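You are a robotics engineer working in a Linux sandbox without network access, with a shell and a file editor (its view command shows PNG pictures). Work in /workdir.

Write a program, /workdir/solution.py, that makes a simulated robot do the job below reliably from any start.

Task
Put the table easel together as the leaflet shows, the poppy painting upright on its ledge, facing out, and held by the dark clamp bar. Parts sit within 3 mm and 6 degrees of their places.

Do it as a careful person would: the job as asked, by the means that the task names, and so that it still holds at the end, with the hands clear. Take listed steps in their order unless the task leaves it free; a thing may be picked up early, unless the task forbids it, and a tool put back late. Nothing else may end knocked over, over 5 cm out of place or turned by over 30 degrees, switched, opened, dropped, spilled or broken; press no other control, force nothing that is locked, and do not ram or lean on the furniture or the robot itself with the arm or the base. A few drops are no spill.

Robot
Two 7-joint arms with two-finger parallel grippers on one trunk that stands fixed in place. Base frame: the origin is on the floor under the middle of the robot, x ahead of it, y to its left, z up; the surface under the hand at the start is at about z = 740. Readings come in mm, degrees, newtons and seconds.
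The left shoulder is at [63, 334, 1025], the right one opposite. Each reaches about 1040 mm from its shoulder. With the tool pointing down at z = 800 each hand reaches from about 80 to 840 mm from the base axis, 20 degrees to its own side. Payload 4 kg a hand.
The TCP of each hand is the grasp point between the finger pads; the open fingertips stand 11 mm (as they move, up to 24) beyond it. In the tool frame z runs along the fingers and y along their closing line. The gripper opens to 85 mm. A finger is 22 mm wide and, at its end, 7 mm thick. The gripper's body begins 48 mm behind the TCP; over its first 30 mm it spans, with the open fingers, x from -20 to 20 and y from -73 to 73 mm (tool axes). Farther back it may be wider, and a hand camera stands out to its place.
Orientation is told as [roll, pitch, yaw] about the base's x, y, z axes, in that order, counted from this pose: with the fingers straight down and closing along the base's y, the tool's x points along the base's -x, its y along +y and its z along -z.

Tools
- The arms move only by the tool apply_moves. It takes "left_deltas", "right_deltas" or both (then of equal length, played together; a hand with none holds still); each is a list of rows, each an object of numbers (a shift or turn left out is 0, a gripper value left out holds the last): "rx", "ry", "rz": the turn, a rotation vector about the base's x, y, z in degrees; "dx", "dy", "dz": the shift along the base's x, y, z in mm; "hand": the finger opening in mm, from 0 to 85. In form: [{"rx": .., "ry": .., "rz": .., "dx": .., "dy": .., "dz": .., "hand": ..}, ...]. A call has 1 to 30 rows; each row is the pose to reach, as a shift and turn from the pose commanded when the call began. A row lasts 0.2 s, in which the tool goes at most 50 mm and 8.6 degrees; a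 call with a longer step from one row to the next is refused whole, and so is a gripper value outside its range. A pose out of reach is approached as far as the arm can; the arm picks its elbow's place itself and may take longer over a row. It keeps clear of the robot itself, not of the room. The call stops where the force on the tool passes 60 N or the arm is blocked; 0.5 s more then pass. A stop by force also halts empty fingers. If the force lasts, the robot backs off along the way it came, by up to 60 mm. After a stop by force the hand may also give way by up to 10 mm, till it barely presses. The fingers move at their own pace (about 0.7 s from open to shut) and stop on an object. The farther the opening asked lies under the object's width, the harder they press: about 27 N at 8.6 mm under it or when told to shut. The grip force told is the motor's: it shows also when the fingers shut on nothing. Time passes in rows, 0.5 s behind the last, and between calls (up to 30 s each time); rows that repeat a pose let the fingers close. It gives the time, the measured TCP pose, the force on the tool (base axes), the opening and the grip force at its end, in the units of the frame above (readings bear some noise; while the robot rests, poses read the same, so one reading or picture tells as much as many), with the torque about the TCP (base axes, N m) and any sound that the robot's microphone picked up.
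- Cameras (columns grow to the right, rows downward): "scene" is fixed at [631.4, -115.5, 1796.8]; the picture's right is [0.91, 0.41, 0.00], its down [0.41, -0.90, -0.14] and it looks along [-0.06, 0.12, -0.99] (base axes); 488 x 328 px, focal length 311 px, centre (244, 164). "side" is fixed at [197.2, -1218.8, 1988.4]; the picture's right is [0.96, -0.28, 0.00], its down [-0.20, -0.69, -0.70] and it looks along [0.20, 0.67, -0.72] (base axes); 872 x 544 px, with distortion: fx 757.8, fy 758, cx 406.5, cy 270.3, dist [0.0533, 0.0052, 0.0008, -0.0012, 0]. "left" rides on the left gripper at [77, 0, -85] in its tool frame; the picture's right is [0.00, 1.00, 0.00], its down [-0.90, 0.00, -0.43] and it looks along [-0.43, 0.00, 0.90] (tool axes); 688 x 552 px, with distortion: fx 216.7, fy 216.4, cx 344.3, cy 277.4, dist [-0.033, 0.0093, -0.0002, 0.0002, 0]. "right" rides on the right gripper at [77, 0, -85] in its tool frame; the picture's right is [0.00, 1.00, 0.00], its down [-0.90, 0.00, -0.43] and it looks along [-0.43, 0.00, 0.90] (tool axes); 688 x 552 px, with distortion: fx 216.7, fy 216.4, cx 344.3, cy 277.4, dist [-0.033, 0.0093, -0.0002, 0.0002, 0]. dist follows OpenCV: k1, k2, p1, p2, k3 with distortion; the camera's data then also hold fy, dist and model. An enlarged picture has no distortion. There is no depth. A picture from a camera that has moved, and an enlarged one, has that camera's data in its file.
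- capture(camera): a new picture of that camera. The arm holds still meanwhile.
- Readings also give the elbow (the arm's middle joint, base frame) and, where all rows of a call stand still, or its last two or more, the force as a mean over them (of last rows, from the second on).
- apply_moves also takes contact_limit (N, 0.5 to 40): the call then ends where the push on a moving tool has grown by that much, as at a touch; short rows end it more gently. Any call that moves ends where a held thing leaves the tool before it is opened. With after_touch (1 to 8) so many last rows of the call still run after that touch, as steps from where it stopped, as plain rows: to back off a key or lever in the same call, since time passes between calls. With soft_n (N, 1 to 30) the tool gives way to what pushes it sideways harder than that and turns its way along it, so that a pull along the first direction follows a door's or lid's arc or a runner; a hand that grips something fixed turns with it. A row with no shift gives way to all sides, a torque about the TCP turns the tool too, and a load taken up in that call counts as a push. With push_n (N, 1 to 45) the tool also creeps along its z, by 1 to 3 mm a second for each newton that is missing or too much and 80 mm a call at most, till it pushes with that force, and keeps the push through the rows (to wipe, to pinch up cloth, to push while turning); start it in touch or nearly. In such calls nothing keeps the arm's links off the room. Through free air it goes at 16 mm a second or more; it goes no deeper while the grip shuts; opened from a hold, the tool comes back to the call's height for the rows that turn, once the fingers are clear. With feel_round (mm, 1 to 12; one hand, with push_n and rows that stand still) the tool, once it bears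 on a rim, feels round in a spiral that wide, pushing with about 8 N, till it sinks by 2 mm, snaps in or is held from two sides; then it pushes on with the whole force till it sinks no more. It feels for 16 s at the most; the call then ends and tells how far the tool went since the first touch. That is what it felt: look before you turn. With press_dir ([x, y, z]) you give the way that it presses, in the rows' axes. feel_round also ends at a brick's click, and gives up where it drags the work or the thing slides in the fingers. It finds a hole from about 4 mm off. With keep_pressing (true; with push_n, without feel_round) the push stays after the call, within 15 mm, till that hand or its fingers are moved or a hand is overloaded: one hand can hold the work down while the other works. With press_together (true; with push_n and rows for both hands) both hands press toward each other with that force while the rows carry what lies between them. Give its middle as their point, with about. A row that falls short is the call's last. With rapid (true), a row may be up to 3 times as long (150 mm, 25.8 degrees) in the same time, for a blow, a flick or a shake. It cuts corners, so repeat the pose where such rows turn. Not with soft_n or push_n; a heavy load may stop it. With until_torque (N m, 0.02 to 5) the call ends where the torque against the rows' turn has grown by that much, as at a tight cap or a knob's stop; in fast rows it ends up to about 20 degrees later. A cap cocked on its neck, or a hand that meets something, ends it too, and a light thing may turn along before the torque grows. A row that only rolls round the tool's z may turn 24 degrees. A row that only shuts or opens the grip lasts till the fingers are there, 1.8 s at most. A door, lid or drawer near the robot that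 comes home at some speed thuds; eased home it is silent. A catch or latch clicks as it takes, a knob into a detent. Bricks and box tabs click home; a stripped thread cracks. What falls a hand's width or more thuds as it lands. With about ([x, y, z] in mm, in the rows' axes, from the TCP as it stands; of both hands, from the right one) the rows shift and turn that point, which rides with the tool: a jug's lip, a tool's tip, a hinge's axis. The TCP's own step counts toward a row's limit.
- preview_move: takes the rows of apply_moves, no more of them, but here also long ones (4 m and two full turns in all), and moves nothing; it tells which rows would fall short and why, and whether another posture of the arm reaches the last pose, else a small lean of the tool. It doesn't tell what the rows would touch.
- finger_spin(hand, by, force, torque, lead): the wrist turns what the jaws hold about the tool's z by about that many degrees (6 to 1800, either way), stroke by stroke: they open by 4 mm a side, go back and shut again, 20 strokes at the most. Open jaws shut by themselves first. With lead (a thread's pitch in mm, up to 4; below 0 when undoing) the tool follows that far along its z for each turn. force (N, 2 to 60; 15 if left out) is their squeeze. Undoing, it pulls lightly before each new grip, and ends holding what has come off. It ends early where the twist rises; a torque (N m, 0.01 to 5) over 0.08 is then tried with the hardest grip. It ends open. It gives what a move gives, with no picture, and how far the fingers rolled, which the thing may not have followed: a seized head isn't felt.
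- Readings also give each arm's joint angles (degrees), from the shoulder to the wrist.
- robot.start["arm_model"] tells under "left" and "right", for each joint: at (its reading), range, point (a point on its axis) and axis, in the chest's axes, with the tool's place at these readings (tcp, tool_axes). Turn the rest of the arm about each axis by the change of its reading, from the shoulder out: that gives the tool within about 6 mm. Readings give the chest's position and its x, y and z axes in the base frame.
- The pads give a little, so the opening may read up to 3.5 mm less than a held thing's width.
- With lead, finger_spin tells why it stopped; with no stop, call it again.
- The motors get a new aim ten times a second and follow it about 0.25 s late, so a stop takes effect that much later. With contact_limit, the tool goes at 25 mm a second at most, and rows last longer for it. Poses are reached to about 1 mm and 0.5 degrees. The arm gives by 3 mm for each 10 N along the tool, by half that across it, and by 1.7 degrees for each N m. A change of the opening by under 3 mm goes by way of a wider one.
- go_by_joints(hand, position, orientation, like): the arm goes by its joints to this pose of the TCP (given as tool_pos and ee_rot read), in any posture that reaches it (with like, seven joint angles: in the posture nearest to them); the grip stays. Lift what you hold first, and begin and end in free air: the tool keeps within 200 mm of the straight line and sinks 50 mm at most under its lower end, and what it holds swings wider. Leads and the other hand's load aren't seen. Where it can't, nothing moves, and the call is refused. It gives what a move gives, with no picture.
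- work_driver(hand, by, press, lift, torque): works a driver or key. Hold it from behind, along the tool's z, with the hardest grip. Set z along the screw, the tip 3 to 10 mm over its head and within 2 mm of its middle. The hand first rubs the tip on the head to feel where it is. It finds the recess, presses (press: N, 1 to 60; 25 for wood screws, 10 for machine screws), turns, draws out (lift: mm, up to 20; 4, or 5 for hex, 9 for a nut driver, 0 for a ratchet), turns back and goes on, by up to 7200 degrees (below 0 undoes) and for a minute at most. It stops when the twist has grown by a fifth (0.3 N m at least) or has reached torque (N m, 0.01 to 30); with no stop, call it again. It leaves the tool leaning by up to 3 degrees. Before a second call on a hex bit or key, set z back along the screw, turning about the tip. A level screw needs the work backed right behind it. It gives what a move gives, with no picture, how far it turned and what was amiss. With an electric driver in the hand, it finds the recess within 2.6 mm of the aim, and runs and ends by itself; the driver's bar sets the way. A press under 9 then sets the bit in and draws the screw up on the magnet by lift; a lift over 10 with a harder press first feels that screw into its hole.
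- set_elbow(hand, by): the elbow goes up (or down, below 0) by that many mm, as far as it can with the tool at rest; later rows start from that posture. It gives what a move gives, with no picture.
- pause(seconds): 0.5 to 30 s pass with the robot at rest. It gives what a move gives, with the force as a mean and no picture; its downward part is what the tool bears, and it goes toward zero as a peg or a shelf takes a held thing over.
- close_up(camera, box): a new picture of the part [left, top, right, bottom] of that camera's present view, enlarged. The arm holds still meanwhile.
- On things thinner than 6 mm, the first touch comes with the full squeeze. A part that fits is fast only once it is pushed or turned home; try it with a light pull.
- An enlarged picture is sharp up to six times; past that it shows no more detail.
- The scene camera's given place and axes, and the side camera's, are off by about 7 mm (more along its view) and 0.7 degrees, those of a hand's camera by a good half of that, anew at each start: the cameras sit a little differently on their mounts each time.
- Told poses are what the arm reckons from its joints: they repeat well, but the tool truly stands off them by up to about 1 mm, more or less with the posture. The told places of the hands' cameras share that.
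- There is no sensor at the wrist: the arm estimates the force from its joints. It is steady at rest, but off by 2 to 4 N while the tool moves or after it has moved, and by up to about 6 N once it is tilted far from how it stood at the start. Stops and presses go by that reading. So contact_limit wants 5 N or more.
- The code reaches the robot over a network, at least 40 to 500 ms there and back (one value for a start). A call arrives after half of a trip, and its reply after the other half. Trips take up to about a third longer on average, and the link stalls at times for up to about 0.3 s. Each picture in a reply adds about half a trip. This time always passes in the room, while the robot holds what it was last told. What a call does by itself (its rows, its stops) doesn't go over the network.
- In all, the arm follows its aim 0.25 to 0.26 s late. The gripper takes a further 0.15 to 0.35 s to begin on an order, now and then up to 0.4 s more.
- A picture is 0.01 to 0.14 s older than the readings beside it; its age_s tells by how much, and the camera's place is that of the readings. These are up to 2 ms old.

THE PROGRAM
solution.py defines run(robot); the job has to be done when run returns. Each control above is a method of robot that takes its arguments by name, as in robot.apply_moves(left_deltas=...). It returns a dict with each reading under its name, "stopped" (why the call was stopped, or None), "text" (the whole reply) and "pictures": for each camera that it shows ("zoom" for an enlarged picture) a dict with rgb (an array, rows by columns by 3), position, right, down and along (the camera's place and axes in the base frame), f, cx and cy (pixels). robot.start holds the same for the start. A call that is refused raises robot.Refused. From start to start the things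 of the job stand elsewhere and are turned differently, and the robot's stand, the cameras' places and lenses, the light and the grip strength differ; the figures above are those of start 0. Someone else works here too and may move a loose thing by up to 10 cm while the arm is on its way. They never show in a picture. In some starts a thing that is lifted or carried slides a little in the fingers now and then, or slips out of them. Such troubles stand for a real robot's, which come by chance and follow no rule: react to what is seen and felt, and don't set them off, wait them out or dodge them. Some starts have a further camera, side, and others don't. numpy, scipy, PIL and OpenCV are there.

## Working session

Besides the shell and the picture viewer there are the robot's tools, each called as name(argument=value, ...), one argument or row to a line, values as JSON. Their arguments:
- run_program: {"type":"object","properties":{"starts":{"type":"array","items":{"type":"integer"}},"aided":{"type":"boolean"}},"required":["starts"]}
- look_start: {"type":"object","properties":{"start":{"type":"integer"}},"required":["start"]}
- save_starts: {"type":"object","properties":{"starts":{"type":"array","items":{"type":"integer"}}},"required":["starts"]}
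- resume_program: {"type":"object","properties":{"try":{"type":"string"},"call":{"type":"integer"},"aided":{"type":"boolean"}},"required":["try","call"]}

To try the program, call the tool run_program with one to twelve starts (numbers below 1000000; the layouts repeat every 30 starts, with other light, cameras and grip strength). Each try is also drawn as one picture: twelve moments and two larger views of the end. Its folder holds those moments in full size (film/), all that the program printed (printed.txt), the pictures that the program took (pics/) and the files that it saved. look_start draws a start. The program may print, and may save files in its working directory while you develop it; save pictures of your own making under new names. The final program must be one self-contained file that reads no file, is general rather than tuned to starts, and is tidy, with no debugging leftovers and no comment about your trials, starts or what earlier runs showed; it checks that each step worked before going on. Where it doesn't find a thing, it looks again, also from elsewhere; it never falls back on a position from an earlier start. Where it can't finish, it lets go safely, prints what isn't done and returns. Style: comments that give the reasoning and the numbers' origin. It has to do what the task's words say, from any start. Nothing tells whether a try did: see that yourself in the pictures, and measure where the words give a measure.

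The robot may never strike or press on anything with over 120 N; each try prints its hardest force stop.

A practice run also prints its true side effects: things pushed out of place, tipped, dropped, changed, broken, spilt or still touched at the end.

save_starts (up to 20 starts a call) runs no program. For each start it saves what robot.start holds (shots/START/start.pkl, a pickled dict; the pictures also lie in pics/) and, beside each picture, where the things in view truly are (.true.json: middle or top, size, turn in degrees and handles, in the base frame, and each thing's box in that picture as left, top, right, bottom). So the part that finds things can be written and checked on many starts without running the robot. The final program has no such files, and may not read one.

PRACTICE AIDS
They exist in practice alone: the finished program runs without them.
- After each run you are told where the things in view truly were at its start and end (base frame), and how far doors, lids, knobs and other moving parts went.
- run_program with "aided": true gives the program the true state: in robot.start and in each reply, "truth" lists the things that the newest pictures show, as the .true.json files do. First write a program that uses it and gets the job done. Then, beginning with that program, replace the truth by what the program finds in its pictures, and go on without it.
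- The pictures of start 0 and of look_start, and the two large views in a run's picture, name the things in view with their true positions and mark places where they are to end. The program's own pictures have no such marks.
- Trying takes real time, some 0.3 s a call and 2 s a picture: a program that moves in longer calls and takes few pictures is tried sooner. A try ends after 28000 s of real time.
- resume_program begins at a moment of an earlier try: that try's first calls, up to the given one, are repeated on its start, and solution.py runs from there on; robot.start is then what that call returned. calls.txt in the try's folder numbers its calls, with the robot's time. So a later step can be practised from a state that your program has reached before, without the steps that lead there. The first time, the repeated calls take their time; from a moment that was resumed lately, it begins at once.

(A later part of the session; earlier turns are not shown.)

```bash
cd /workdir && cat src/d_kin.py src/e_hand.py src/f_bench.py src/g_survey.py
```

```text
# ---------------------------------------------------------------------------
# The arm's kinematics, to choose postures that stay clear of the joint limits
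# ---------------------------------------------------------------------------


class Chain:
    def __init__(self, model, chest):
        self.zero = np.array(model["at"], float)
        self.low, self.high = np.array(model["range"], float).T
        self.points = apply(chest, model["point"])
        self.axes = unit(model["axis"]) @ chest[:3, :3].T
        axes = Rotation.from_matrix(np.array(model["tool_axes"]).T).as_matrix()
        self.tool = chest @ pose(axes, model["tcp"])
        self.cross = np.array([np.cross(np.eye(3), a) for a in self.axes])

    def forward(self, q):
        """For rows of joint angles: tool poses, joint points and joint axes."""
        angle = np.radians(q - self.zero)[:, :, None, None]
        turns = np.eye(3) + np.sin(angle) * self.cross + (1 - np.cos(angle)) * (self.cross @ self.cross)
        R, t = np.tile(np.eye(3), (len(q), 1, 1)), np.zeros((len(q), 3))
        points, axes = [], []
        for i in range(7):
            points.append(R @ self.points[i] + t)
            axes.append(R @ self.axes[i])
            R = R @ turns[:, i]
            t = points[-1] - R @ self.points[i]
        T = np.tile(np.eye(4), (len(q), 1, 1))
        T[:, :3, :3], T[:, :3, 3] = R, t
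        return T @ self.tool, np.stack(points, 1), np.stack(axes, 1)

    def solve(self, goal, q, rounds):
        """Damped least squares from each row of q; gives the angles and which rows got there."""
        for _ in range(rounds):
            T, points, axes = self.forward(q)
            # 300 mm (the wrist-to-tool length) weigh as much as one radian.
            miss = np.c_[(goal[:3, 3] - T[:, :3, 3]) / 300,
                         np.radians(rotvec(goal[:3, :3] @ T[:, :3, :3].transpose(0, 2, 1)))]
            Jt = np.concatenate([np.cross(axes, T[:, None, :3, 3] - points) / 300, axes], 2)
            step = (Jt @ np.linalg.solve(Jt.transpose(0, 2, 1) @ Jt + 1e-3 * np.eye(6), miss[..., None]))[..., 0]
            step /= np.maximum(1, np.abs(step).max(1, keepdims=True) / 0.5)
            q = np.clip(q + np.degrees(step), self.low, self.high)
        return q, np.linalg.norm(miss, axis=1) < 0.01

    def strain(self, q):
        """Grows near joint limits and the straight wrist, and with a low or inward elbow."""
        room = np.minimum(q - self.low, self.high - q)
        elbow = self.forward(q)[1][:, 3]
        outward = elbow[:, 1] * np.sign(self.points[0, 1])
        return ((np.maximum(0, 1 - room / 30) ** 2).sum(1) * 10
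                + np.maximum(0, 1 - np.abs(q[:, 5]) / 25) ** 2 * 5
                + np.maximum(0, 1 - (elbow[:, 2] - self.points[1, 2]) / 400) ** 2 * 5
                + np.maximum(0, 1 - outward / 330) ** 2 * 5)

    def postures(self, path):
        """Postures at path[0] from which the whole path can be followed, with their strain, best first."""
        seeds = np.array([[a, 35, b, 90, c, d, e]
                          for a, b in ((-40, -60), (0, -30), (20, 0), (40, 30), (80, 60))
                          for c, d in ((0, 60), (90, 60), (-90, 60), (0, -50))
                          for e in (-120, 0, 120)], float)
        first, ok = self.solve(path[0], seeds, 30)
        first = first[ok]
        worst = self.follow(first, path)[1] if len(first) else np.zeros(0)
        order = [i for i in np.argsort(worst) if np.isfinite(worst[i])]
        return first[order], worst[order]

    def follow(self, q, path):
        """Tracks a path from each row of q: the last angles and the worst strain (inf if it falls short)."""
        worst = self.strain(q)
        for T in through(path, 60, 15):
            q, ok = self.solve(T, q, 4)
            worst = np.where(ok, np.maximum(worst, self.strain(q)), np.inf)
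        return q, worst


# ---------------------------------------------------------------------------
# One arm: moves in absolute poses, its fingers and its camera
# ---------------------------------------------------------------------------


class Setback(Exception):
    """A step didn't work out; it may be tried again."""


class Hand:
    def __init__(self, robot, readings, name):
        self.robot, self.readings, self.name = robot, readings, name
        self.side = 1 if name == "left" else -1
        chest = pose(np.array(readings["chest axes"]).T, readings["chest position"])
        self.chain = Chain(readings["arm_model"][name], chest)
        self.lens = readings["pictures"][name]
        self.mount = MOUNT
        self.aim = self.at  # the commanded pose, from which a call's rows count
        self.load = None  # the part in the fingers
        self.hold = None  # its pose in the tool frame

    def reading(self, key):
        return np.array(self.readings[f"{self.name}_{key}"], float)

    @property
    def at(self):
        axes = Rotation.from_euler("xyz", self.reading("ee_rot"), degrees=True).as_matrix()
        return pose(axes, self.reading("tool_pos")) @ DOWN

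    @property
    def opening(self):
        return float(self.reading("opening"))

    @property
    def shape(self):
        return hand_shape(int(np.clip(round(self.opening), 0, 85)))

    def play(self, poses, opening=None, **options):
        """Runs through the poses, one a row. Gives why it was stopped, or None."""
        for first in range(0, len(poses), 30):
            batch = poses[first:first + 30]
            rows = [dict(zip(("dx", "dy", "dz", "rx", "ry", "rz"), gap(self.aim, T).tolist())) for T in batch]
            if opening is not None:
                rows = [{**row, "hand": float(opening)} for row in rows]
            reply = self.robot.apply_moves(**{f"{self.name}_deltas": rows}, **options)
            self.readings.update(reply)
            self.aim = self.at if reply["stopped"] else batch[-1]
            if reply["stopped"]:
                return reply["stopped"]
        return None

    def move(self, path, opening=None, pace=1.0):
        """Through free air along the path, easing off and in so that the arm is at rest afterwards."""
        dense = [self.aim] + through([self.aim] + path, 4.6 * pace, 0.8 * pace)  # tenths of a row
        last, marks = len(dense) - 1, [0]
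        while marks[-1] < last:
            marks.append(marks[-1] + max(1, min(10, marks[-1] + 3, (last - marks[-1] + 1) // 2)))
        stopped = self.play([dense[i] for i in marks[1:] + [last]], opening)
        if stopped:
            raise Setback(f"the {self.name} arm was stopped: {stopped}")
        dist, angle = apart(self.at, path[-1])
        if dist > 5 or angle > 3:
            self.aim = self.at
            raise Setback(f"the {self.name} arm fell short")

    def feel(self, goal, newtons, step=5.0):
        """Goes slowly until the push has grown by so much. Gives why it was stopped, or None."""
        return self.play(between(self.aim, goal, step, 1.0) + [goal], contact_limit=newtons)

    def press(self, direction, newtons):
        """Pushes with up to that force, then eases off. Against a stop the arm yields 0.6 mm a newton."""
        if not self.feel(shift(*(0.7 * newtons * direction)) @ self.aim, max(5, newtons), 2.0):
            self.play([shift(*(gap(self.aim, self.at)[:3] @ direction * direction)) @ self.aim])

    def grip(self, opening):
        self.play([self.aim] * 3, opening)

    def change_posture(self, goal, angles):
        orientation = Rotation.from_matrix((goal @ DOWN)[:3, :3]).as_euler("xyz", degrees=True)
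        self.readings.update(self.robot.go_by_joints(hand=self.name, position=goal[:3, 3].tolist(),
                                                     orientation=orientation.tolist(), like=angles.tolist()))
        self.aim = self.at

    def picture(self, points):
        """An enlarged picture that frames the points, six times at most: past that it shows no more."""
        local = apply(inv(self.at @ self.mount), points)
        flat = np.clip(local[:, :2] / np.maximum(local[:, 2:], 1), -1.7, 1.7)
        k1, k2 = self.lens.get("dist", (0, 0))[:2]
        r2 = (flat ** 2).sum(1, keepdims=True)
        size = np.array(self.lens["rgb"].shape[1::-1])
        pixels = flat * (1 + k1 * r2 + k2 * r2 ** 2) * self.lens["f"] + (self.lens["cx"], self.lens["cy"])
        low, high = np.clip(pixels.min(0), 0, size), np.clip(pixels.max(0), 0, size)
        half = size / 2 * np.clip(((high - low) / size).max(), 1 / 6, 0.9)
        middle = np.clip((low + high) / 2, half, size - half)
        frame = np.r_[middle - half, middle + half].round().astype(int).tolist()
        return self.robot.close_up(camera=self.name, box=frame)["pictures"]["zoom"]


def viewpoint(target, azimuth, elevation, distance, roll=0):
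    """The tool pose from which the camera sees the target along the tool's z, clear of the fingers.

    With no roll the camera is on the hand's underside, or on the azimuth's side of an upright hand.
    """
    return (shift(*target) @ turn(z=azimuth - 180) @ turn(y=elevation - 90) @ DOWN @ turn(z=roll)
            @ shift(*-MOUNT[:3, 3]) @ shift(z=-distance))


# ---------------------------------------------------------------------------
# The bench: what lies where, and how a hand gets about without touching it
# ---------------------------------------------------------------------------

EASY = 12.0  # the highest strain (see Chain.strain) that a planned posture may have


class Part:
    def __init__(self, name, shape):
        self.name, self.shape = name, shape
        self.pose = None  # None while it isn't known
        self.fitted = False  # whether it has its place in the easel


def swing(A, B, long_way=False):
    """Poses from A to B: the tool's axis tilts the short way while the tool spins about it."""
    axis = np.cross(A[:3, 2], B[:3, 2])
    tilt = unit(axis) * np.degrees(np.arctan2(np.linalg.norm(axis), A[:3, 2] @ B[:3, 2]))
    spin = rotvec((turn(*tilt) @ A)[:3, :3].T @ B[:3, :3])[2]
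    spin -= 360 * np.sign(spin) * long_way
    n = int(1 + max(abs(spin) / 12, np.linalg.norm(tilt) / 12))
    return [moved(A, np.r_[B[:3, 3] - A[:3, 3], tilt] * t) @ turn(z=spin * t) for t in np.arange(n + 1) / n]


def raised(T, level):
    return shift(z=max(0, level - T[2, 3])) @ T


class Bench:
    def __init__(self, robot):
        self.robot = robot
        readings = dict(robot.start)
        self.hands = [Hand(robot, readings, "right"), Hand(robot, readings, "left")]
        self.board, self.base = Part("drawing board", BOARD), Part("base", BASE)
        self.posts = [Part("post", POST), Part("post", POST)]
        self.pegs = [Part("peg", PEG), Part("peg", PEG)]
        self.ledge, self.painting = Part("ledge", LEDGE), Part("painting", PAINTING)
        self.clamp, self.rail = Part("clamp bar", CLAMP), Part("top rail", RAIL)
        # Large parts come first: once they are known, their edges can't be taken for a smaller one's.
        self.parts = [self.board, self.base, self.ledge, *self.posts, self.painting, self.clamp, self.rail, *self.pegs]

    def other(self, hand):
        return self.hands[hand is self.hands[0]]

    def things(self, without=()):
        """Shape and pose of all known parts, held ones too."""
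        for hand in self.hands:
            if hand.load:
                hand.load.pose = hand.at @ hand.hold
        return [(part.shape, part.pose) for part in self.parts if part.pose is not None and part not in without]

    def obstacles(self, hand, without=()):
        other = self.other(hand)
        return self.things([hand.load, *without]) + [(other.shape, other.at), (TABLE, self.board.pose),
                                                     (LEAFLET, self.board.pose @ shift(x=self.leaflet_back))]

    def room(self, hand, T, obstacles):
        """How far the hand at T, with its load, is from everything else."""
        movers = [(hand.shape, T)] + ([(hand.load.shape, T @ hand.hold)] if hand.load else [])
        return min(clearance(*mover, *thing) for mover in movers for thing in obstacles)

    def route(self, hand, goal, long_way):
        """The lowest way to the goal that leaves 20 mm of room, or as much as its ends have."""
        start, obstacles = hand.at, self.obstacles(hand)
        wanted = min(20, self.room(hand, start, obstacles) - 2, self.room(hand, goal, obstacles) - 2)
        lowest = min(start[2, 3], goal[2, 3])
        for level in np.arange(lowest, max(lowest, self.board.pose[2, 3] + 460) + 1, 45):
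            way = [start] + swing(raised(start, level), raised(goal, level), long_way) + [goal]
            if all(self.room(hand, T, obstacles) >= wanted for T in through(way, 20, 6)):
                return way
        return None

    def travel(self, hand, paths, opening=None):
        """Goes to the beginning of one of the paths, best first, that the arm can follow.

        Gives that path's number, or None.
        """
        joints = hand.reading("joint angles")[None]
        options = []
        for k, path in enumerate(paths):
            for long_way in (False, True):
                way = swing(hand.at, path[0], long_way)
                there, on_the_way = hand.chain.follow(joints, way)
                strain = max(hand.chain.follow(there, path)[1][0], on_the_way[0] / 2)
                if strain < EASY:
                    options.append((strain + 0.2 * len(way) + 0.3 * k, k, long_way))
        for _, k, long_way in sorted(options):
            way = self.route(hand, paths[k][0], long_way)
            if way and np.isfinite(hand.chain.follow(joints, way)[1][0]):
                hand.move(way[1:], opening, 0.6 if hand.load else 1.0)
                return k
        # No path suits the present posture: change it high above the bench.
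        for k, path in enumerate(paths):
            level = self.board.pose[2, 3] + 380
            above = raised(path[0], level)
            postures, strains = hand.chain.postures([above] + path)
            if len(postures) and strains[0] < 1.5 * EASY:
                log('posture change', hand.name, postures[0], strains[0])  #DEV
                hand.move([raised(hand.at, level)], opening)
                hand.change_posture(above, postures[0])
                hand.move([path[0]])
                return k
        return None

    def park(self, hand):
        """In front of its own shoulder, well above the finished easel."""
        spot = hand.chain.points[1] * (1, 1, 0) + (380, 70 * hand.side, self.board.pose[2, 3] + 340)
        if np.linalg.norm(hand.at[:3, 3] - spot) > 20:
            self.travel(hand, [[shift(*spot) @ turn(z=-yaw * hand.side) @ DOWN] for yaw in (135, 90, 180)])
            if hand.opening < 80:
                hand.grip(85)

    def face(self, hand, target, directions, distance, rolls=(180, 90, -90, 0)):
        """Brings the camera to that distance from the target, in one of the directions (azimuth, elevation)."""
        obstacles, other = self.obstacles(hand), self.other(hand)
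        # The lens is wide: the hand may stand more upright than the line of sight, most so when side-on.
        steeper = {180: 10, 90: 38, -90: 38, 0: 10}
        for azimuth, elevation in directions:
            eye = apply(shift(*target) @ turn(z=azimuth) @ turn(y=-elevation), (distance, 0, 0))
            goals = [viewpoint(eye, azimuth, min(90, elevation + steeper[roll]), 0, roll) for roll in rolls]
            goals = [T for T in goals
                     if self.room(hand, T, obstacles) > 20 and clearance(hand.shape, T, other.shape, other.at, 70) > 60]
            if self.travel(hand, [[T] for T in goals]) is not None:
                return True
        return False

    def view(self, hand, points, margin=0.0):
        """An enlarged picture of the points and of margin mm around them."""
        points = (np.reshape(points, (-1, 1, 3)) + margin * np.vstack([np.eye(3), -np.eye(3)])).reshape(-1, 3)
        return View(hand.picture(points), hand, [(each.shape, each.at) for each in self.hands])


# ---------------------------------------------------------------------------
# Finding things
# ---------------------------------------------------------------------------

SEEN = 0.68  # a true fit has this share of its outline borne out, a chance one less
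LEVEL = [0.1, 0.1]  # doubt in roll and pitch for what stands on the table

# The sides on which a part may rest, the usual one first.
STANCES = {POST: [turn(x=90), turn(y=90)], PEG: [np.eye(4), turn(x=-90)],
           LEDGE: [np.eye(4)], CLAMP: [np.eye(4)], RAIL: [np.eye(4), turn(y=90)], PAINTING: [np.eye(4)]}


def doubt(T, shift_mm, tilt, yaw):
    """Deviations in a part's own axes, from those about the level and the upright axes."""
    return np.r_[[shift_mm] * 3, np.where(np.abs(T[2, :3]) > 0.7, yaw, tilt)]


class Survey(Bench):
    leaflet_back = 0.0

    def find_base(self):
        """Roughly, in the hands' pictures as they stand."""
        blockers = [(hand.shape, hand.at) for hand in self.hands]
        sightings = []
        for hand in self.hands:
            view = View(hand.lens, hand, blockers)
            for _, T in likely_poses([view], BASE, np.eye(4), box(200, 800, -300, 300, 745, 745), [], 4):
                sightings += fit([view], [Guess(BASE, T, [15, 15, 8, *LEVEL, 5], BASE.middle)], [], 8)
        best = max(sightings, key=lambda s: s.support * (s.samples > 150), default=None)
        if best is None or best.support < SEEN:
            raise Setback("the easel's base isn't to be seen")
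        # The base is alike from both sides; the easel is built to face the robot, as the painting does.
        self.base.pose = best.pose @ turn(z=180 * (best.pose[0, 0] < 0))
        self.board.pose = self.base.pose
        log('base', self.base.pose[:3, 3], round(best.support, 2))  #DEV

    def calibrate(self, hand, earlier):
        """Views of the base with the hand turned and leaning in different ways tell how its camera sits."""
        views, outer = [], 90 * hand.side
        for azimuth, elevation, roll in ((outer, 40, 0), (180, 50, 180), (-outer, 50, 180), (0, 85, 0)):
            middle = apply(self.base.pose, BASE.middle)
            if self.face(hand, middle, [(azimuth, elevation), (azimuth, min(90, elevation + 15))], 270, [roll]):
                views.append(self.view(hand, apply(self.base.pose, BASE.corners), 50))
        for reach, seen in ((16, views), (4, earlier + views)):
            guesses = [Guess(BASE, self.base.pose, [10, 10, 10, *LEVEL, 3], BASE.middle)]
            self.base.pose = fit(seen, guesses, [], reach, {view.hand: None for view in seen})[0].pose
            log('calib', hand.name, gap(MOUNT, hand.mount), self.base.pose[:3, 3], DEV.last[3][0].support)  #DEV
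        DEV.show('calib')  #DEV
        return views

    def overview(self, hand, y):
        """Two views from above of the board's stretch around y; gives them and that stretch's corners."""
        middle = self.board.pose @ shift(y=y)
        views = []
        for azimuth in (180, 0):
            self.face(hand, middle[:3, 3], [(azimuth, 78), (azimuth, 86)], 370, [90, -90])
            views.append(self.view(hand, apply(middle, box(-240, 240, -190, 190, 0, 0))))
        return views, apply(middle, box(-230, 180, -230, 230, 0, 0))

    def search(self, part, views, area, stances):
        """The best sighting of the part in the views, or None."""
        known = self.things([part])
        sightings = []
        for stance in stances:
            for _, T in likely_poses(views, part.shape, stance, area, known, 4):
                seen = fit(views, [Guess(part.shape, T, doubt(T, 8, 10, 6), part.shape.middle)], known, 8)[0]
                log('   cand', part.name, round(_, 2), apply(seen.pose, part.shape.middle), round(seen.support, 2), seen.samples, round(min(clearance(part.shape, seen.pose, *thing) for thing in known), 1))  #DEV
                if seen.support > SEEN and seen.samples > 100 and min(clearance(part.shape, seen.pose, *thing) for thing in known) > -3:
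                    sightings.append(seen)
        return max(sightings, key=lambda s: s.support, default=None)

    def survey(self):
        self.find_base()
        stretches, close = [], []
        for hand in self.hands:
            self.park(self.other(hand))
            close += self.calibrate(hand, close)
            stretches.append(self.overview(hand, 220 * hand.side))
        views = [view for pair, _ in stretches for view in pair]
        guess = Guess(BOARD, self.base.pose, [15, 15, 0.3, *LEVEL, 3], BOARD.middle)
        self.board.pose = fit(views, [guess], self.things([self.board]), 16)[0].pose
        log('board', self.board.pose[:3, 3])  #DEV
        stretches.append((close[:-3:-1], apply(self.board.pose, box(-160, 0, -130, 130, 0, 0))))
        for part in self.parts[2:]:
            found = [self.search(part, pair, area, STANCES[part.shape][:1]) for pair, area in (stretches[2:] if part.shape is PEG else stretches[:2])]
            best = max(filter(None, found), key=lambda s: s.support, default=None)
            part.pose = best and best.pose
            DEV.compare(part, best)  #DEV
        DEV.scene(views, self)  #DEV
```

```bash
cd /workdir && cat src/h_steps.py src/i_work.py src/dev_rec.py tools/build.py tools/replay.py tools/dev.py tools/mont.py
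```

```text
# ---------------------------------------------------------------------------
# The leaflet's steps: where each part belongs, and how it may be held on the way there
# ---------------------------------------------------------------------------

SOCKET_Z, FOOT_Z = 38.0, 4.0  # the mouth and the floor of the base's sockets
TIP_Z, SHOULDER_Z = 258.0, 240.0  # on a post
HALF_TURNS = [np.eye(4), turn(z=180), turn(x=180), turn(y=180)]


def pinch(x, y, z, side, tilt, width):
    """The tool closing along a part's x, with the middle of its fingertips' end at x, y, z.

    It leans out to one side by tilt, with the camera on that side.
    """
    return shift(x, y, z) @ turn(x=-side * tilt) @ turn(z=-90 * side) @ DOWN @ shift(z=-fingertip(width))


class Step:
    way = np.array([0.0, 0.0, -1.0])  # in which the part goes in, in the easel's axes
    side = None  # of the hand that has to do it, if only one can
    push = 8.0  # N, to bring it home
    # Where to try if it catches (mm, across its way): steps of a little less than the tightest joint's play.
    asides = 0.45 * np.array([(0, 0), (0, 0), (0, 1), (0, -1), (1, 0), (-1, 0), (1, 1), (-1, -1), (1, -1), (-1, 1)])

    def __init__(self, bench, part, carriers):
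        self.bench, self.part, self.carriers = bench, part, carriers
        self.title = part.name

    @property
    def rims(self):
        """How far short of its seat the part meets edges on which it may catch."""
        return [self.depth]

    def alike(self):
        """The poses that the part can't be told from."""
        return [self.part.pose]

    def sights(self, side):
        """From where the other hand watches (azimuth, elevation), best first."""
        return [(180 + 10 * side, 20), (180 + 25 * side, 25), (180 + 40 * side, 30)]

    def direction(self):
        return self.bench.base.pose[:3, :3] @ self.way

    def short_of_seat(self, mm):
        return shift(*(-mm * self.direction())) @ self.seat()


class PostStep(Step):
    width, depth, push = 20, SOCKET_Z - FOOT_Z, 6.0

    def __init__(self, bench, part, side):
        super().__init__(bench, part, [bench.base])
        self.side, self.title = side, ("right post", "left post")[side > 0]

    def seat(self):
        return self.bench.base.pose @ shift(0, self.side * POST_Y, FOOT_Z)

    def mouths(self):
        return apply(self.seat(), [(0, 0, self.depth)])

    def alike(self):
        return [self.part.pose @ S for S in HALF_TURNS[:2]]

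    def grasps(self, side):
        # Held at a slant, a lying post comes upright by half a turn of the wrist.
        return [pinch(0, -side * (12 - 11 * np.cos(np.radians(tilt))), z, side, tilt, self.width)
                for z in (82, 100, 120) for tilt in (50, 45, 55, 40, 60)]

    def sights(self, side):
        return [(180 + 20 * side, 30), (180 + 40 * side, 40), (180 + 40 * side, 55)]


class PegStep(Step):
    width, depth, push = 14, 18.0, 1.5

    def __init__(self, bench, part, post, side):
        super().__init__(bench, part, [post])
        self.side, self.title = side, ("right peg", "left peg")[side > 0]
        self.way = np.array([0.0, -side, 0.0])

    def seat(self):
        # The peg is round: turned about its axis, the hand leans forward past the post.
        return (self.carriers[0].pose @ shift(0, 7 * self.side, HOLE_Z) @ turn(y=-40)
                @ turn(z=90 - 90 * self.side))

    def mouths(self):
        return apply(self.seat(), [(0, 0, 0)])

    def alike(self):
        # Any side of it may be up. The highlight on its brass pin blurs its tilt and height: it lies level.
        at, along = self.part.pose[:3, 3].copy(), self.part.pose[:3, 1]
        on_board = self.bench.base.pose[2, 3] + 7
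        if abs(at[2] - on_board) < 4:
            at[2] = on_board
        return [shift(*at) @ turn(z=np.degrees(np.arctan2(-along[0], along[1])))]

    def grasps(self, side):
        return [pinch(0, 12.3, -2.1, 1, 6, self.width)]

    def sights(self, side):
        return []


class BarStep(Step):
    """A bar that goes over both posts, down to a height above their feet."""

    def __init__(self, bench, part, height):
        super().__init__(bench, part, bench.posts)
        self.height, self.depth = height, TIP_Z - height
        self.width = round(np.ptp(part.shape.corners[:, 0]))

    @property
    def rims(self):
        return [height - self.height for height in (TIP_Z, SHOULDER_Z) if height > self.height]

    def short_of_seat(self, mm):
        left, right = (post.pose @ shift(z=self.height + mm) for post in self.carriers)
        up = self.bench.base.pose[:3, 2]
        back = unit(np.cross(left[:3, 3] - right[:3, 3], up))
        return pose(np.c_[back, np.cross(up, back), up], (left + right)[:3, 3] / 2)

    def seat(self):
        return self.short_of_seat(0)

    def mouths(self):
        return np.array([apply(post.pose, (0, 0, TIP_Z)) for post in self.carriers])

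    def alike(self):
        return [self.part.pose @ S for S in HALF_TURNS[:4 if self.part.shape is RAIL else 1]]

    def grasps(self, side):
        x = self.part.shape.middle[0]
        if self.part.shape is LEDGE:
            # Low between the posts there is no room for the camera: the hand leans in from outside.
            return [pinch(x, way * y, 3, way, tilt, self.width)
                    for way in (side, -side) for y, tilt in ((90, 20),)]
        return [pinch(x, way * y, z, way, 0, self.width)
                for y in (0, 20, -20) for z in (2.5, 6) for way in (side, -side)]


class PaintingStep(Step):
    width, depth, push = 10, 14.0, 4.0

    def seat(self):
        # In the ledge's groove, leaning back so far that it settles against the posts.
        return self.bench.ledge.pose @ shift(-35.9, 0, 14.8) @ turn(y=9)

    def mouths(self):
        return apply(self.seat(), [(0, -90, 10), (0, 90, 10)])

    def alike(self):
        return [self.part.pose @ turn(z=180 * (self.part.pose[0, 0] < 0))]

    def grasps(self, side):
        return [pinch(0, way * y, 100, way, 0, self.width) for y in (0, 15) for way in (side, -side)]

    def sights(self, side):
        return [(180 + 65 * side, 35), (180 + 45 * side, 45)]


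def leaflet_steps(bench):
    sides = (1, -1)
    on_pegs = HOLE_Z + 7  # the pegs' heads are 14 mm thick
    on_painting = on_pegs + 14 + 120  # the groove's floor, and the painting
    return ([PostStep(bench, post, side) for post, side in zip(bench.posts, sides)]
            + [PegStep(bench, peg, post, side) for peg, post, side in zip(bench.pegs, bench.posts, sides)]
            + [BarStep(bench, bench.ledge, on_pegs), PaintingStep(bench, bench.painting, [bench.ledge]),
               BarStep(bench, bench.clamp, on_painting), BarStep(bench, bench.rail, SHOULDER_Z)])


class Work(Survey):
    def holds(self, hand, step):
        """The ways to take the step's part that are clear here and at its seat, best first."""
        obstacles = self.obstacles(hand, [step.part])

        def room(T, *openings):
            return min(clearance(hand_shape(opening), T, *thing, 5) for opening in openings for thing in obstacles)

        options = []
        for rank, grasp in enumerate(step.grasps(hand.side)):
            at_seat = room(step.seat() @ grasp, step.width, step.width + 10)
            for P in step.alike():
                T = P @ grasp
                if at_seat < 0.3 or T[2, 2] > -0.55:
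                    continue
                for spare in (14, 9, 5):
                    opening = step.width + spare
                    here = min(room(T, step.width, opening), room(T @ shift(z=-20), opening))
                    if here > 0.5:
                        options.append((min(here, 2.5) + at_seat / 2 + spare / 6 - rank / 10, P, grasp, opening, here, at_seat, rank))
        options.sort(key=lambda option: -option[0])
        if options: log('grasp', step.title, len(options), *options[0][3:])  #DEV
        return [option[1:4] for option in options]

    def pick(self, hand, step):
        part = step.part
        options = self.holds(hand, step)[:8]
        for P, grasp, opening in options:
            if self.travel(hand, [[P @ grasp @ shift(z=-60), P @ grasp]], opening) is not None:
                break
        else:
            raise Setback("no grasp")
        view = self.view(hand, apply(P, part.shape.corners), 15)
        seen = fit([view], [Guess(part.shape, P, doubt(P, 0.7, 0.5, 2), part.shape.middle)], self.things([part]), 4)[0]
        DEV.show('pick')
        part.pose = seen.pose
        DEV.compare(part, seen)
        T = part.pose @ grasp
        hand.move([T @ shift(z=-35)], opening)
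        hand.feel(T, 8)
        hand.grip(0)
        hand.load, hand.hold = part, inv(grasp)
        hand.move([shift(z=40) @ hand.aim], pace=0.3)

    def standing(self, part):
        """What is known of a part of the easel before another look at it."""
        if part is self.base:
            return Guess(BASE, part.pose, [2, 2, 0.5, *LEVEL, 1], BASE.middle)
        return Guess(part.shape, part.pose, [0.7] * 6, np.zeros(3))

    def measure(self, hand, step, watchers):
        part, carriers = hand.load, step.carriers
        self.things()
        views = [self.view(each, step.mouths(), 35) for each in watchers]
        if len(watchers) > 1:
            views.append(self.view(watchers[-1], np.vstack([step.mouths(), apply(part.pose, part.shape.corners)]), 30))
        guesses = [Guess(part.shape, part.pose, [1, 4, 4, 5, 1, 1], inv(hand.hold)[:3, 3])]
        seen = fit(views, guesses + [self.standing(c) for c in carriers], self.things([part] + carriers), 4)
        DEV.show('measure')
        for p, s in zip([part] + carriers, seen):
            log('  moved', p.name, gap(p.pose, s.pose), end=' ')
            p.pose = s.pose
            DEV.compare(p, s)
        log('  rel', gap(step.seat(), part.pose))
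        hand.hold = inv(hand.at) @ part.pose

    def ease_in(self, hand, step, rim):
        """Brings the part past an edge that it meets rim mm short of its seat. Gives the aim's allowance, or None.

        The base slides under the least drag, so a part that bears on the edge is lifted and tried a
        little to the side. Going 2.5 mm too far presses with 5 N or so.
        """
        way = step.direction()
        across = np.array([self.base.pose[:3, 0], np.cross(way, self.base.pose[:3, 0])])
        # Friction leaves the arm some tenths of a mm off its aim, alike in like moves.
        allowance = gap(hand.at @ hand.hold, hand.aim @ hand.hold)
        for k, aside in enumerate(step.asides):
            allowance[:3] -= allowance[:3] @ way * way
            aside = np.r_[aside @ across, 0, 0, 0]
            back = [shift(*(-mm * way)) @ hand.aim for mm in (4, 8)] if k else []
            hand.play(back + [moved(step.short_of_seat(rim + mm), allowance + aside) @ inv(hand.hold)
                              for mm in (4, 2, 0.5, -1, -2.5, -4.5, -4.5)])
            miss = gap(step.short_of_seat(rim), hand.at @ hand.hold)
            log('  peck', k, aside[:3], miss)  #DEV
            if miss[:3] @ way > 1.8:
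                return allowance + aside
            allowance -= 0.4 * (miss - aside)
        return None

    def put_in(self, step):
        part = step.part
        side = step.side or np.sign(apply(inv(self.base.pose) @ part.pose, part.shape.middle)[1])
        hand = self.hands[int(side > 0)]
        other = self.other(hand)
        self.park(other)
        self.pick(hand, step)
        tool = lambda mm: step.short_of_seat(mm) @ inv(hand.hold)
        if self.travel(hand, [[tool(step.depth + 25), tool(0)]]) is None: raise Setback('no way')
        watchers = [hand] + [other] * self.face(other, step.mouths().mean(0) + (0, 0, 20), step.sights(side), 220)
        self.measure(hand, step, watchers)
        hand.move([tool(step.depth + 6)], pace=0.2)
        self.measure(hand, step, watchers)
        for k, rim in enumerate(step.rims):
            if k:
                hand.feel(moved(step.short_of_seat(rim + 4), allowance) @ inv(hand.hold), 10)
            allowance = self.ease_in(hand, step, rim)
            if allowance is None: raise Setback('caught')
        way = step.direction()
        for _ in range(3):
            if gap(hand.at @ hand.hold, step.seat())[:3] @ way > 2:
                hand.feel(moved(step.short_of_seat(-1), allowance) @ inv(hand.hold), 10)
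        self.things(); log('rel', gap(step.seat(), part.pose))
        hand.press(way, step.push)
        self.measure(hand, step, watchers)
        if abs(gap(step.seat(), part.pose)[:3] @ way) > 3: raise Setback('not in')
        if part is self.pegs[0] or part is self.rail:
            back = hand.aim
            hand.feel(shift(*(-7 * way)) @ hand.aim, 8, 1.0)
            self.measure(hand, step, watchers)
            hand.feel(back, 8, 1.0)
            hand.press(way, step.push)
        hand.grip(step.width + 10)
        hand.load = None
        hand.move([hand.aim @ shift(z=-60)], pace=0.4)
        views = [self.view(each, apply(step.seat(), part.shape.corners), 30) for each in watchers]
        guesses = [Guess(part.shape, step.seat(), [2] * 6, np.zeros(3))] + [self.standing(c) for c in step.carriers]
        seen = fit(views, guesses, self.things([part] + step.carriers), 4)
        DEV.show('verify')
        for p, s in zip([part] + step.carriers, seen):
            p.pose = s.pose
            DEV.compare(p, s)
        log('DONE', step.title, DEV.rec.n, gap(step.seat(), part.pose))


def run(robot):
    w = Work(robot)
    w.survey(); z = w.base.pose[2, 3]
    w.posts.sort(key=lambda p: -p.pose[1, 3]); w.pegs.sort(key=lambda p: -p.pose[1, 3])
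    for step in leaflet_steps(w):
        if step.part.shape is PEG: w.base.pose[2, 3] = w.board.pose[2, 3] = z
        w.put_in(step)
import pickle, time, os, sys, traceback
np.set_printoptions(precision=2, suppress=True, linewidth=220)
class DEV:
    draw = None
    last = None
    @staticmethod
    def fitted(views, guesses, others, sightings, H):
        DEV.last = (views, guesses, others, sightings, H, [v.camera for v in views], [v.jitter for v in views])
    @staticmethod
    def show(tag):
        if DEV.draw: DEV.draw(tag)
    @staticmethod
    def compare(part, seen=None):
        if part.pose is None: print(part.name, 'NOT FOUND'); return
        c = apply(part.pose, part.shape.middle)
        cands = [t for t in (DEV.rec.truth or []) if t['name'].endswith(part.name)]
        t = min(cands, key=lambda t: np.linalg.norm(c - t['centre']), default=None)
        print(part.name, c, rotvec(part.pose[:3, :3]), seen and (round(float(seen.support), 2), int(seen.samples)), 'err', t and c - t['centre'])
    @staticmethod
    def scene(views, bench):
        if DEV.draw:
            DEV.last = (views, [Guess(s, T, 0, 0) for s, T in bench.things()], [], [Sighting(T, 0, 0) for s, T in bench.things()], None, [v.camera for v in views], None)
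            DEV.draw('scene')
def log(*a, **k): print(*a, **k)
class Rec:
    def __init__(s, robot, old=None, upto=0):
        s.robot = robot; s.Refused = robot.Refused; s.old = old; s.upto = upto
        s.start = old[0][2] if old else robot.start
        s.calls = [('start', {}, s.start)]; s.n = 0; s.truth = s.start.get('truth')
        DEV.rec = s
    def __getattr__(s, name):
        def call(**kw):
            if s.old and s.n < s.upto:
                if len(s.calls) >= len(s.old): raise SystemExit('log ends')
                n0, kw0, r = s.old[len(s.calls)]
                if n0 != name: raise SystemExit(f'replay differs at {s.n+1}: {n0} / {name}')
            else:
                try: r = getattr(s.robot, name)(**kw)
                except s.Refused as e: r = str(e)
            s.calls.append((name, kw, r))
            if isinstance(r, str): print('   REFUSED', name, r); raise s.Refused(r)
            s.n += 1
            s.truth = r.get('truth') or s.truth
            if 'clock' in r:
                h = kw.get('hand') or ('left' if 'left_deltas' in kw else 'right' if 'right_deltas' in kw else s.h); s.h = h
                extra = [l for l in r['text'].split('\n') if not l.startswith(('left_', 'right_', 'chest', 'clock', 'left joints', 'right joints'))]
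                print(f'   #{s.n} t={r["clock"]} {h[0]}', name[:5], r[h+'_tool_pos'], r[h+'_ee_rot'], 'F', r[h+'_contact_force'], 'o', r[h+'_opening'], r[h+'_gripper_force'], 'J', [int(a) for a in r[h+'_joint angles']], {k: v for k, v in kw.items() if k in ('contact_limit', 'push_n', 'soft_n')} or '', *extra)
            return r
        return call
_run = run
def run(robot):
    old = pickle.load(open(RESUME[0], 'rb')) if RESUME else None
    rec = Rec(robot, old, RESUME[1] if RESUME else 0)
    t0 = time.time()
    real = sys.stdout
    if not ('offline' in vars(type(robot))): sys.stdout = open('dev.txt', 'w')
    try: _run(rec)
    except Exception: traceback.print_exc(file=sys.stdout)
    finally:
        print('cpu', round(time.process_time()), 'real', round(time.time() - t0))
        if not ('offline' in vars(type(robot))):
            f = open('log.pkl', 'wb'); pickle.dump(rec.calls, f); f.close(); sys.stdout.close(); sys.stdout = real
            print(''.join(l for l in open('dev.txt') if not l.startswith(' '))[-600:])
import sys,glob,re
# build.py [final | dev [run call]]
src=''.join(open(f).read() for f in sorted(glob.glob('/workdir/src/[a-z]_*.py')))
if len(sys.argv)>1 and sys.argv[1]=='final':
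    src=''.join(l for l in src.splitlines(True) if '#DEV' not in l).rstrip()+'\n'
else:
    res=(glob.glob(f'/workdir/runs/{sys.argv[2]}*/log.pkl')[0],int(sys.argv[3])) if len(sys.argv)>3 else None
    src+=f'\nRESUME={res!r}\n'+open('/workdir/src/dev_rec.py').read()
if __name__=='__main__':
    compile(src,'solution.py','exec'); open('/workdir/solution.py','w').write(src)
# replay.py runprefix [tags...]: replays a logged run offline with the present sources; draws the tagged fits to v/
import sys
args=sys.argv[1:]
exec(open('/workdir/tools/dev.py').read())
folder=glob.glob(f'/workdir/runs/{args[0]}*')[0]
if 'own' in args:
    _o,_m=overlay,mont
    exec(open(folder+'/solution.py').read())
RESUME=(folder+'/log.pkl',10**6)
for f in glob.glob('/workdir/v/r_*.png'): os.remove(f)
def draw(tag):
    if not any(tag.startswith(a) or a=='all' for a in args[1:]): return
    views,guesses,others,sightings,H,cams,jit=DEV.last
    ims=[]
    for v,c in zip(views,cams):
        old=v.camera; v.camera=c
        ims.append(overlay(v,[(g.shape,s.pose) for g,s in zip(guesses,sightings)],others,1,f'{DEV.rec.n} {tag}'))
        v.camera=old
    mont(ims,2,f'/workdir/v/r_{DEV.rec.n:03d}_{tag}.png')
DEV.draw=draw
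class Off:
    offline=1
    class Refused(Exception): pass
run(Off())
import pickle,time,sys,json,glob
for _f in sorted(glob.glob('/workdir/src/[a-z]_*.py')): exec(compile(open(_f).read(),_f,'exec'))
if 'run' not in globals(): run=None
RESUME=None
exec(open('/workdir/src/dev_rec.py').read())
def overlay(view,things,others=[],k=1,tag=''):
    im=cv2.resize(view.rgb.clip(0,255).astype(np.uint8),None,fx=k,fy=k,interpolation=cv2.INTER_CUBIC)
    for i,(s,T) in enumerate(things):
        w,p,o=visible_edges(view,s,T,others+things[:i]+things[i+1:])
        px=(view.project(apply(T,p))[0]+.5)*k-.5
        for q,oo in zip(px,o): cv2.circle(im,tuple(np.round(q*16).astype(int)),12,(0,255,0) if oo else (255,0,255),-1,cv2.LINE_AA,4)
    cv2.putText(im,tag,(5,18),0,.6,(0,255,255),2)
    return im
def mont(ims,cols,out):
    ims=list(ims);H=max(i.shape[0] for i in ims);W=max(i.shape[1] for i in ims)
    ims=[np.pad(i,((0,H-i.shape[0]),(0,W-i.shape[1]),(0,0))) for i in ims]
    while len(ims)%cols: ims.append(ims[0]*0)
    cv2.imwrite(out,np.vstack([np.hstack(ims[i:i+cols]) for i in range(0,len(ims),cols)])[...,::-1])
def truth(s):
    th={}
    for f in sorted(glob.glob(f'/workdir/shots/{s%30}/pics/*.true.json')):
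        for t in json.load(open(f))['things']: th[(t['name'],tuple(t['centre']))]=t
    return list(th.values())
import sys
from PIL import Image
# mont.py out cols rot files...
out,cols,rot=sys.argv[1],int(sys.argv[2]),int(sys.argv[3])
ims=[Image.open(f).convert('RGB').rotate(rot) for f in sys.argv[4:]]
w=max(i.width for i in ims);h=max(i.height for i in ims)
rows=(len(ims)+cols-1)//cols
M=Image.new('RGB',(w*cols,h*rows))
for k,i in enumerate(ims): M.paste(i,((k%cols)*w,(k//cols)*h))
M.save(out)
```

```bash
cd /workdir && ls runs/019_start0 runs/019_start0/pics | head -80; cat runs/019_start0/dev.txt | tail -80; cat runs/019_start0/calls.txt | tail -60; ls start0/pics
```

```text
runs/019_start0:
calls.txt
dev.txt
film
film.png
log.pkl
pics
printed.txt
solution.py

runs/019_start0/pics:
105_zoom.json
105_zoom.png
112_zoom.json
112_zoom.png
114_zoom.json
114_zoom.png
119_zoom.json
119_zoom.png
121_zoom.json
121_zoom.png
128_zoom.json
128_zoom.png
133_zoom.json
133_zoom.png
140_zoom.json
140_zoom.png
142_zoom.json
142_zoom.png
post [574.91 -96.21 883.11] [-0.13 -0.06  1.08] (0.95, 222) err [-0.09 -1.21  2.11]
base [575.22 -35.89 768.01] [-0.06 -0.12 -0.01] (0.96, 568) err [ 0.22 -0.89  1.01]
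DONE right post 78 [-0.2  -0.61  1.03 -0.07  0.06  1.09]
   #79 t=199.2 r apply [440.6, -405.3, 1088.4] [-0.2, 0.0, 134.8] F [1.8, -2.0, 0.5] o 30.0 0.1 J [-24, 11, -16, 86, 3, 82, -37] 
   #80 t=201.4 r apply [440.7, -405.3, 1088.2] [-0.2, 0.0, 134.8] F [2.1, -2.5, 0.8] o 85.0 0.1 J [-24, 11, -16, 86, 3, 82, -37] 
grasp left peg 3 28 1.6835374728210049 1.2632355257070778 0
   #81 t=233.9 l apply [465.2, 37.6, 837.5] [-0.2, -6.1, -91.8] F [-0.7, -0.6, 0.5] o 27.7 0.1 J [35, 37, 4, 96, -11, 44, -111] 
peg [465.07  15.33 755.38] [-0.32 -0.03 -0.05] (1.0, 94) err [ 0.07 -0.67  0.38]
   #83 t=235.9 l apply [465.2, 34.3, 812.4] [-0.2, -6.4, -90.4] F [0.0, 0.6, 0.6] o 27.7 0.1 J [35, 39, 4, 97, -12, 40, -112] 
   #84 t=238.4 l apply [465.6, 30.0, 777.5] [-0.1, -6.4, -90.4] F [1.6, -0.7, 0.4] o 27.7 0.1 J [35, 43, 3, 98, -13, 36, -111] {'contact_limit': 8}
   #85 t=240.2 l apply [465.6, 30.0, 777.6] [-0.1, -6.4, -90.4] F [1.8, -0.9, 0.5] o 14.0 26.6 J [35, 43, 3, 98, -13, 36, -111] 
   #86 t=242.6 l apply [465.4, 29.7, 818.0] [-0.1, -6.4, -90.4] F [1.1, -0.2, 0.6] o 14.0 27.2 J [35, 39, 3, 96, -11, 41, -113] 
   #87 t=249.4 l apply [561.4, 90.7, 832.7] [39.8, -4.4, -94.1] F [-0.9, 0.3, 1.7] o 14.0 27.0 J [60, 41, 38, 122, 22, -15, -149] 
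  moved peg [-0.18 -0.46 -0.77 -0.24  0.14 -0.55] peg [575.12  75.41 815.03] [ -0.3  -39.52  -0.77] (1.0, 36) err [ 0.12 -1.59  0.03]
  moved post [-0.47 -0.54 -0.1   0.42 -0.27  0.93] post [573.6   24.38 882.41] [ 0.37 -0.36  0.82] (1.0, 39) err [-1.4  -0.62  1.41]
  rel [ 1.19 43.6  -0.43 -0.39  0.84 -1.63]
   #89 t=252.0 l apply [559.9, 70.1, 833.4] [40.1, -3.8, -92.9] F [-2.2, -0.1, 0.0] o 14.0 26.9 J [64, 42, 39, 120, 19, -11, -150] 
  moved peg [ 0.36 -0.95 -0.69 -0.37  0.05 -0.17] peg [574.41  54.35 814.96] [  0.27 -39.81   0.16] (0.96, 38) err [ 0.41 -3.65 -0.04]
  moved post [-0.01 -0.28  0.3   0.07  0.15  0.29] post [573.94  23.95 882.71] [ 0.44 -0.21  1.11] (1.0, 28) err [-1.06 -1.05  1.71]
  rel [ 0.36 22.88 -0.8  -0.25  0.4  -0.87]
   #91 t=254.6 l apply [559.1, 61.0, 833.7] [40.6, -3.5, -91.9] F [-2.0, 3.3, -1.5] o 14.0 27.1 J [67, 43, 40, 118, 16, -9, -151] 
  peck 0 [0. 0. 0.] [-0.   -3.86 -0.43  0.03 -0.11  0.17]
   #92 t=256.1 l apply [559.2, 44.5, 834.0] [40.6, -3.6, -92.0] F [-1.7, 1.7, -0.6] o 14.0 26.8 J [68, 44, 40, 116, 15, -7, -151] {'contact_limit': 10}
rel [ 0.07 -2.42 -0.12 -0.07 -0.11  0.07]
   #93 t=257.3 l apply [559.7, 44.1, 833.9] [40.6, -3.6, -91.9] F [-2.3, 0.6, 0.2] o 14.0 26.9 J [68, 44, 40, 116, 15, -7, -151] {'contact_limit': 5}
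   #94 t=258.3 l apply [559.6, 44.2, 833.8] [40.6, -3.6, -91.9] F [-2.1, 0.4, -0.1] o 14.0 27.1 J [68, 44, 40, 116, 15, -7, -151] 
  moved peg [ 0.32 -0.32 -0.28 -0.78 -0.   -0.56] peg [574.86  28.45 815.16] [ -0.15 -40.31   0.83] (1.0, 16) err [ 0.86 -3.55 -0.84]
  moved post [-0.13 -0.05 -0.    0.14 -0.31  0.05] post [573.12  23.58 882.7 ] [ 0.58 -0.52  1.16] (1.0, 6) err [-1.88 13.58  0.7 ]
  rel [ 1.28 -2.81 -0.62 -0.99  0.21 -0.45]
   #96 t=261.2 l apply [559.9, 50.5, 834.6] [40.6, -3.6, -91.9] F [-0.8, 0.6, 1.1] o 14.0 26.8 J [68, 44, 40, 117, 15, -8, -150] {'contact_limit': 8}
  moved peg [-0.74  0.68  0.74 -0.36 -0.01 -0.56] peg [574.43  35.43 816.71] [ -0.69 -40.31   0.42] (1.0, 28) err [ 0.43 -2.57  0.71]
  moved post [ 0.08 -0.03  0.05  0.02  0.12  0.01] post [573.48  23.52 882.75] [ 0.6  -0.4   1.17] (1.0, 9) err [-0.52 12.52  1.75]
  rel [ 0.63  4.21  0.88 -1.37  0.08 -1.02]
   #98 t=264.2 l apply [559.3, 47.2, 834.5] [40.6, -3.4, -91.6] F [-2.6, 5.1, 3.1] o 14.0 26.6 J [68, 44, 40, 116, 15, -7, -150] {'contact_limit': 8}
   #99 t=265.4 l apply [558.9, 43.3, 833.7] [40.5, -3.4, -91.9] F [-2.3, 2.6, 0.0] o 14.0 26.5 J [68, 44, 40, 116, 15, -7, -150] {'contact_limit': 5}
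   #100 t=266.4 l apply [559.3, 43.0, 833.9] [40.6, -3.5, -91.9] F [-2.0, 1.8, -0.4] o 14.0 27.1 J [68, 44, 40, 116, 15, -7, -150] 
   #101 t=268.1 l apply [559.1, 43.1, 834.2] [40.6, -3.5, -91.9] F [-2.2, -0.4, 1.4] o 24.2 0.0 J [68, 44, 40, 116, 15, -7, -150] 
   #102 t=270.5 l apply [520.1, 47.0, 879.6] [40.6, -3.5, -91.9] F [-1.6, 1.1, 1.2] o 24.2 0.0 J [77, 36, 45, 121, 13, -2, -148] 
peg [572.05  32.21 813.86] [  0.63 -40.61   1.38] (0.2, 57) err [ -4.95 -51.79  58.86]
post [575.98  25.85 882.75] [-0.13  0.39  0.99] (0.1, 48) err [ 0.98 17.85  1.75]
DONE left peg 103 [-3.35 -0.49 -1.88  0.25 -1.    0.5 ]
   #104 t=275.1 l apply [443.9, 404.5, 1089.1] [-0.1, -0.3, -135.1] F [-0.8, -1.1, -0.2] o 24.2 0.0 J [-27, 12, -21, 85, 4, 83, -38] 
   #105 t=277.4 l apply [443.9, 404.5, 1088.9] [-0.2, -0.3, -135.1] F [-0.4, -1.0, -0.3] o 85.0 0.0 J [-27, 12, -21, 85, 4, 83, -38] 
grasp right peg 3 28 1.7325828911760333 1.2632355257071168 0
   #106 t=281.1 r apply [465.1, -107.0, 837.1] [-0.1, -5.8, 91.1] F [1.8, -1.8, -0.9] o 28.5 0.1 J [15, 34, -14, 102, 4, 40, -119] 
peg [465.07 -85.22 755.18] [   0.02    0.64 -179.94] (1.0, 96) err [0.07 0.78 0.18]
   #108 t=283.0 r apply [464.9, -103.6, 812.0] [0.1, -6.3, 90.3] F [1.0, -1.4, 0.0] o 28.5 0.1 J [16, 37, -13, 103, 4, 36, -119] 
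   #109 t=285.4 r apply [464.8, -100.6, 776.7] [0.1, -6.3, 90.3] F [-1.0, -4.1, 0.3] o 28.5 0.0 J [17, 41, -12, 104, 4, 31, -119] {'contact_limit': 8}
   #110 t=287.4 r apply [465.9, -100.2, 776.9] [0.1, -6.3, 89.8] F [1.7, -3.4, 0.7] o 14.0 26.6 J [17, 41, -12, 104, 4, 31, -120] 
   #111 t=289.7 r apply [465.7, -100.3, 817.5] [0.1, -6.3, 89.8] F [2.8, -1.7, -1.0] o 14.0 27.1 J [17, 37, -12, 103, 3, 37, -119] 
   #112 t=296.6 r apply [561.3, -161.4, 833.1] [-40.1, -4.4, 94.8] F [4.8, -1.7, 0.3] o 14.0 27.1 J [54, 41, 43, 129, 33, -27, -151] 
  moved peg [-0.49 -0.4   0.79  0.42 -0.01 -0.15] peg [ 574.61 -146.81  817.07] [  61.29    0.75 -168.53] (1.0, 37) err [-0.39  0.19  1.07]
  moved post [-0.42  0.17  0.   -0.22 -0.45 -0.11] post [573.47 -95.55 883.1 ] [-0.36 -0.5   0.97] (0.21, 35) err [-1.53 16.45  2.1 ]
  rel [  0.43 -43.85   0.91   0.58   0.54  -0.18]
   #114 t=299.2 r apply [560.5, -141.1, 831.9] [-40.7, -4.0, 95.0] F [4.5, -3.5, -2.8] o 14.0 26.6 J [57, 42, 43, 128, 30, -25, -151] 
  moved peg [ -2.77  -6.11   3.42 -10.96  -0.17  -9.05] peg [ 571.19 -132.68  819.35] [-60.84  20.28 164.18] (1.0, 28) err [-2.81 -5.68  3.35]
  moved post [-0.5   0.4   0.03 -0.26  0.02 -0.09] post [573.02 -94.57 883.13] [-0.61 -0.48  0.88] (0.21, 28) err [-0.98 14.43  1.13]
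  rel [ -2.51 -30.4    3.14 -10.48  -0.31  -8.96]
   REFUSED apply_moves row 1 steps farther than a row can; nothing moved
Traceback (most recent call last):
  File "solution.py", line 1256, in run
    try: _run(rec)
         ~~~~^^^^^
  File "solution.py", line 1197, in run
    w.put_in(step)
    ~~~~~~~~^^^^^^
  File "solution.py", line 1162, in put_in
    allowance = self.ease_in(hand, step, rim)
  File "solution.py", line 1137, in ease_in
    hand.play(back + [moved(step.short_of_seat(rim + mm), allowance + aside) @ inv(hand.hold)
    ~~~~~~~~~^^^^^^^^^^^^^^^^^^^^^^^^^^^^^^^^^^^^^^^^^^^^^^^^^^^^^^^^^^^^^^^^^^^^^^^^^^^^^^^^
  File "solution.py", line 600, in play
    reply = self.robot.apply_moves(**{f"{self.name}_deltas": rows}, **options)
  File "solution.py", line 1240, in call
    if isinstance(r, str): print('   REFUSED', name, r); raise s.Refused(r)
                                                         ^^^^^^^^^^^^^^^^^^
Refused: row 1 steps farther than a row can; nothing moved
cpu 47 real 107
56 158.6 s apply_moves
57 160.6 s apply_moves
58 162.9 s apply_moves
59 169.8 s apply_moves
60 173.8 s apply_moves
61 178.3 s apply_moves
62 178.6 s close_up
63 179.0 s close_up
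64 179.4 s close_up
65 181.8 s apply_moves
66 182.1 s close_up
67 182.4 s close_up
68 182.8 s close_up
69 185.2 s apply_moves
70 187.6 s apply_moves
71 189.1 s apply_moves
72 189.4 s close_up
73 189.8 s close_up
74 190.2 s close_up
75 192.2 s apply_moves
76 194.6 s apply_moves
77 194.8 s close_up
78 195.2 s close_up
79 199.2 s apply_moves
80 201.4 s apply_moves
81 233.9 s apply_moves
82 234.2 s close_up
83 235.9 s apply_moves
84 238.4 s apply_moves
85 240.2 s apply_moves
86 242.6 s apply_moves
87 249.4 s apply_moves
88 249.6 s close_up
89 252.0 s apply_moves
90 252.2 s close_up
91 254.6 s apply_moves
92 256.1 s apply_moves
93 257.3 s apply_moves
94 258.3 s apply_moves
95 258.5 s close_up
96 261.2 s apply_moves
97 261.5 s close_up
98 264.2 s apply_moves
99 265.4 s apply_moves
100 266.4 s apply_moves
101 268.1 s apply_moves
102 270.5 s apply_moves
103 270.7 s close_up
104 275.1 s apply_moves
105 277.4 s apply_moves
106 281.1 s apply_moves
107 281.3 s close_up
108 283.0 s apply_moves
109 285.4 s apply_moves
110 287.4 s apply_moves
111 289.7 s apply_moves
112 296.6 s apply_moves
113 296.9 s close_up
114 299.2 s apply_moves
115 299.5 s close_up
000_left.json
000_left.png
000_right.json
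000_right.png
000_scene.json
000_scene.png
000_side.json
000_side.png
```

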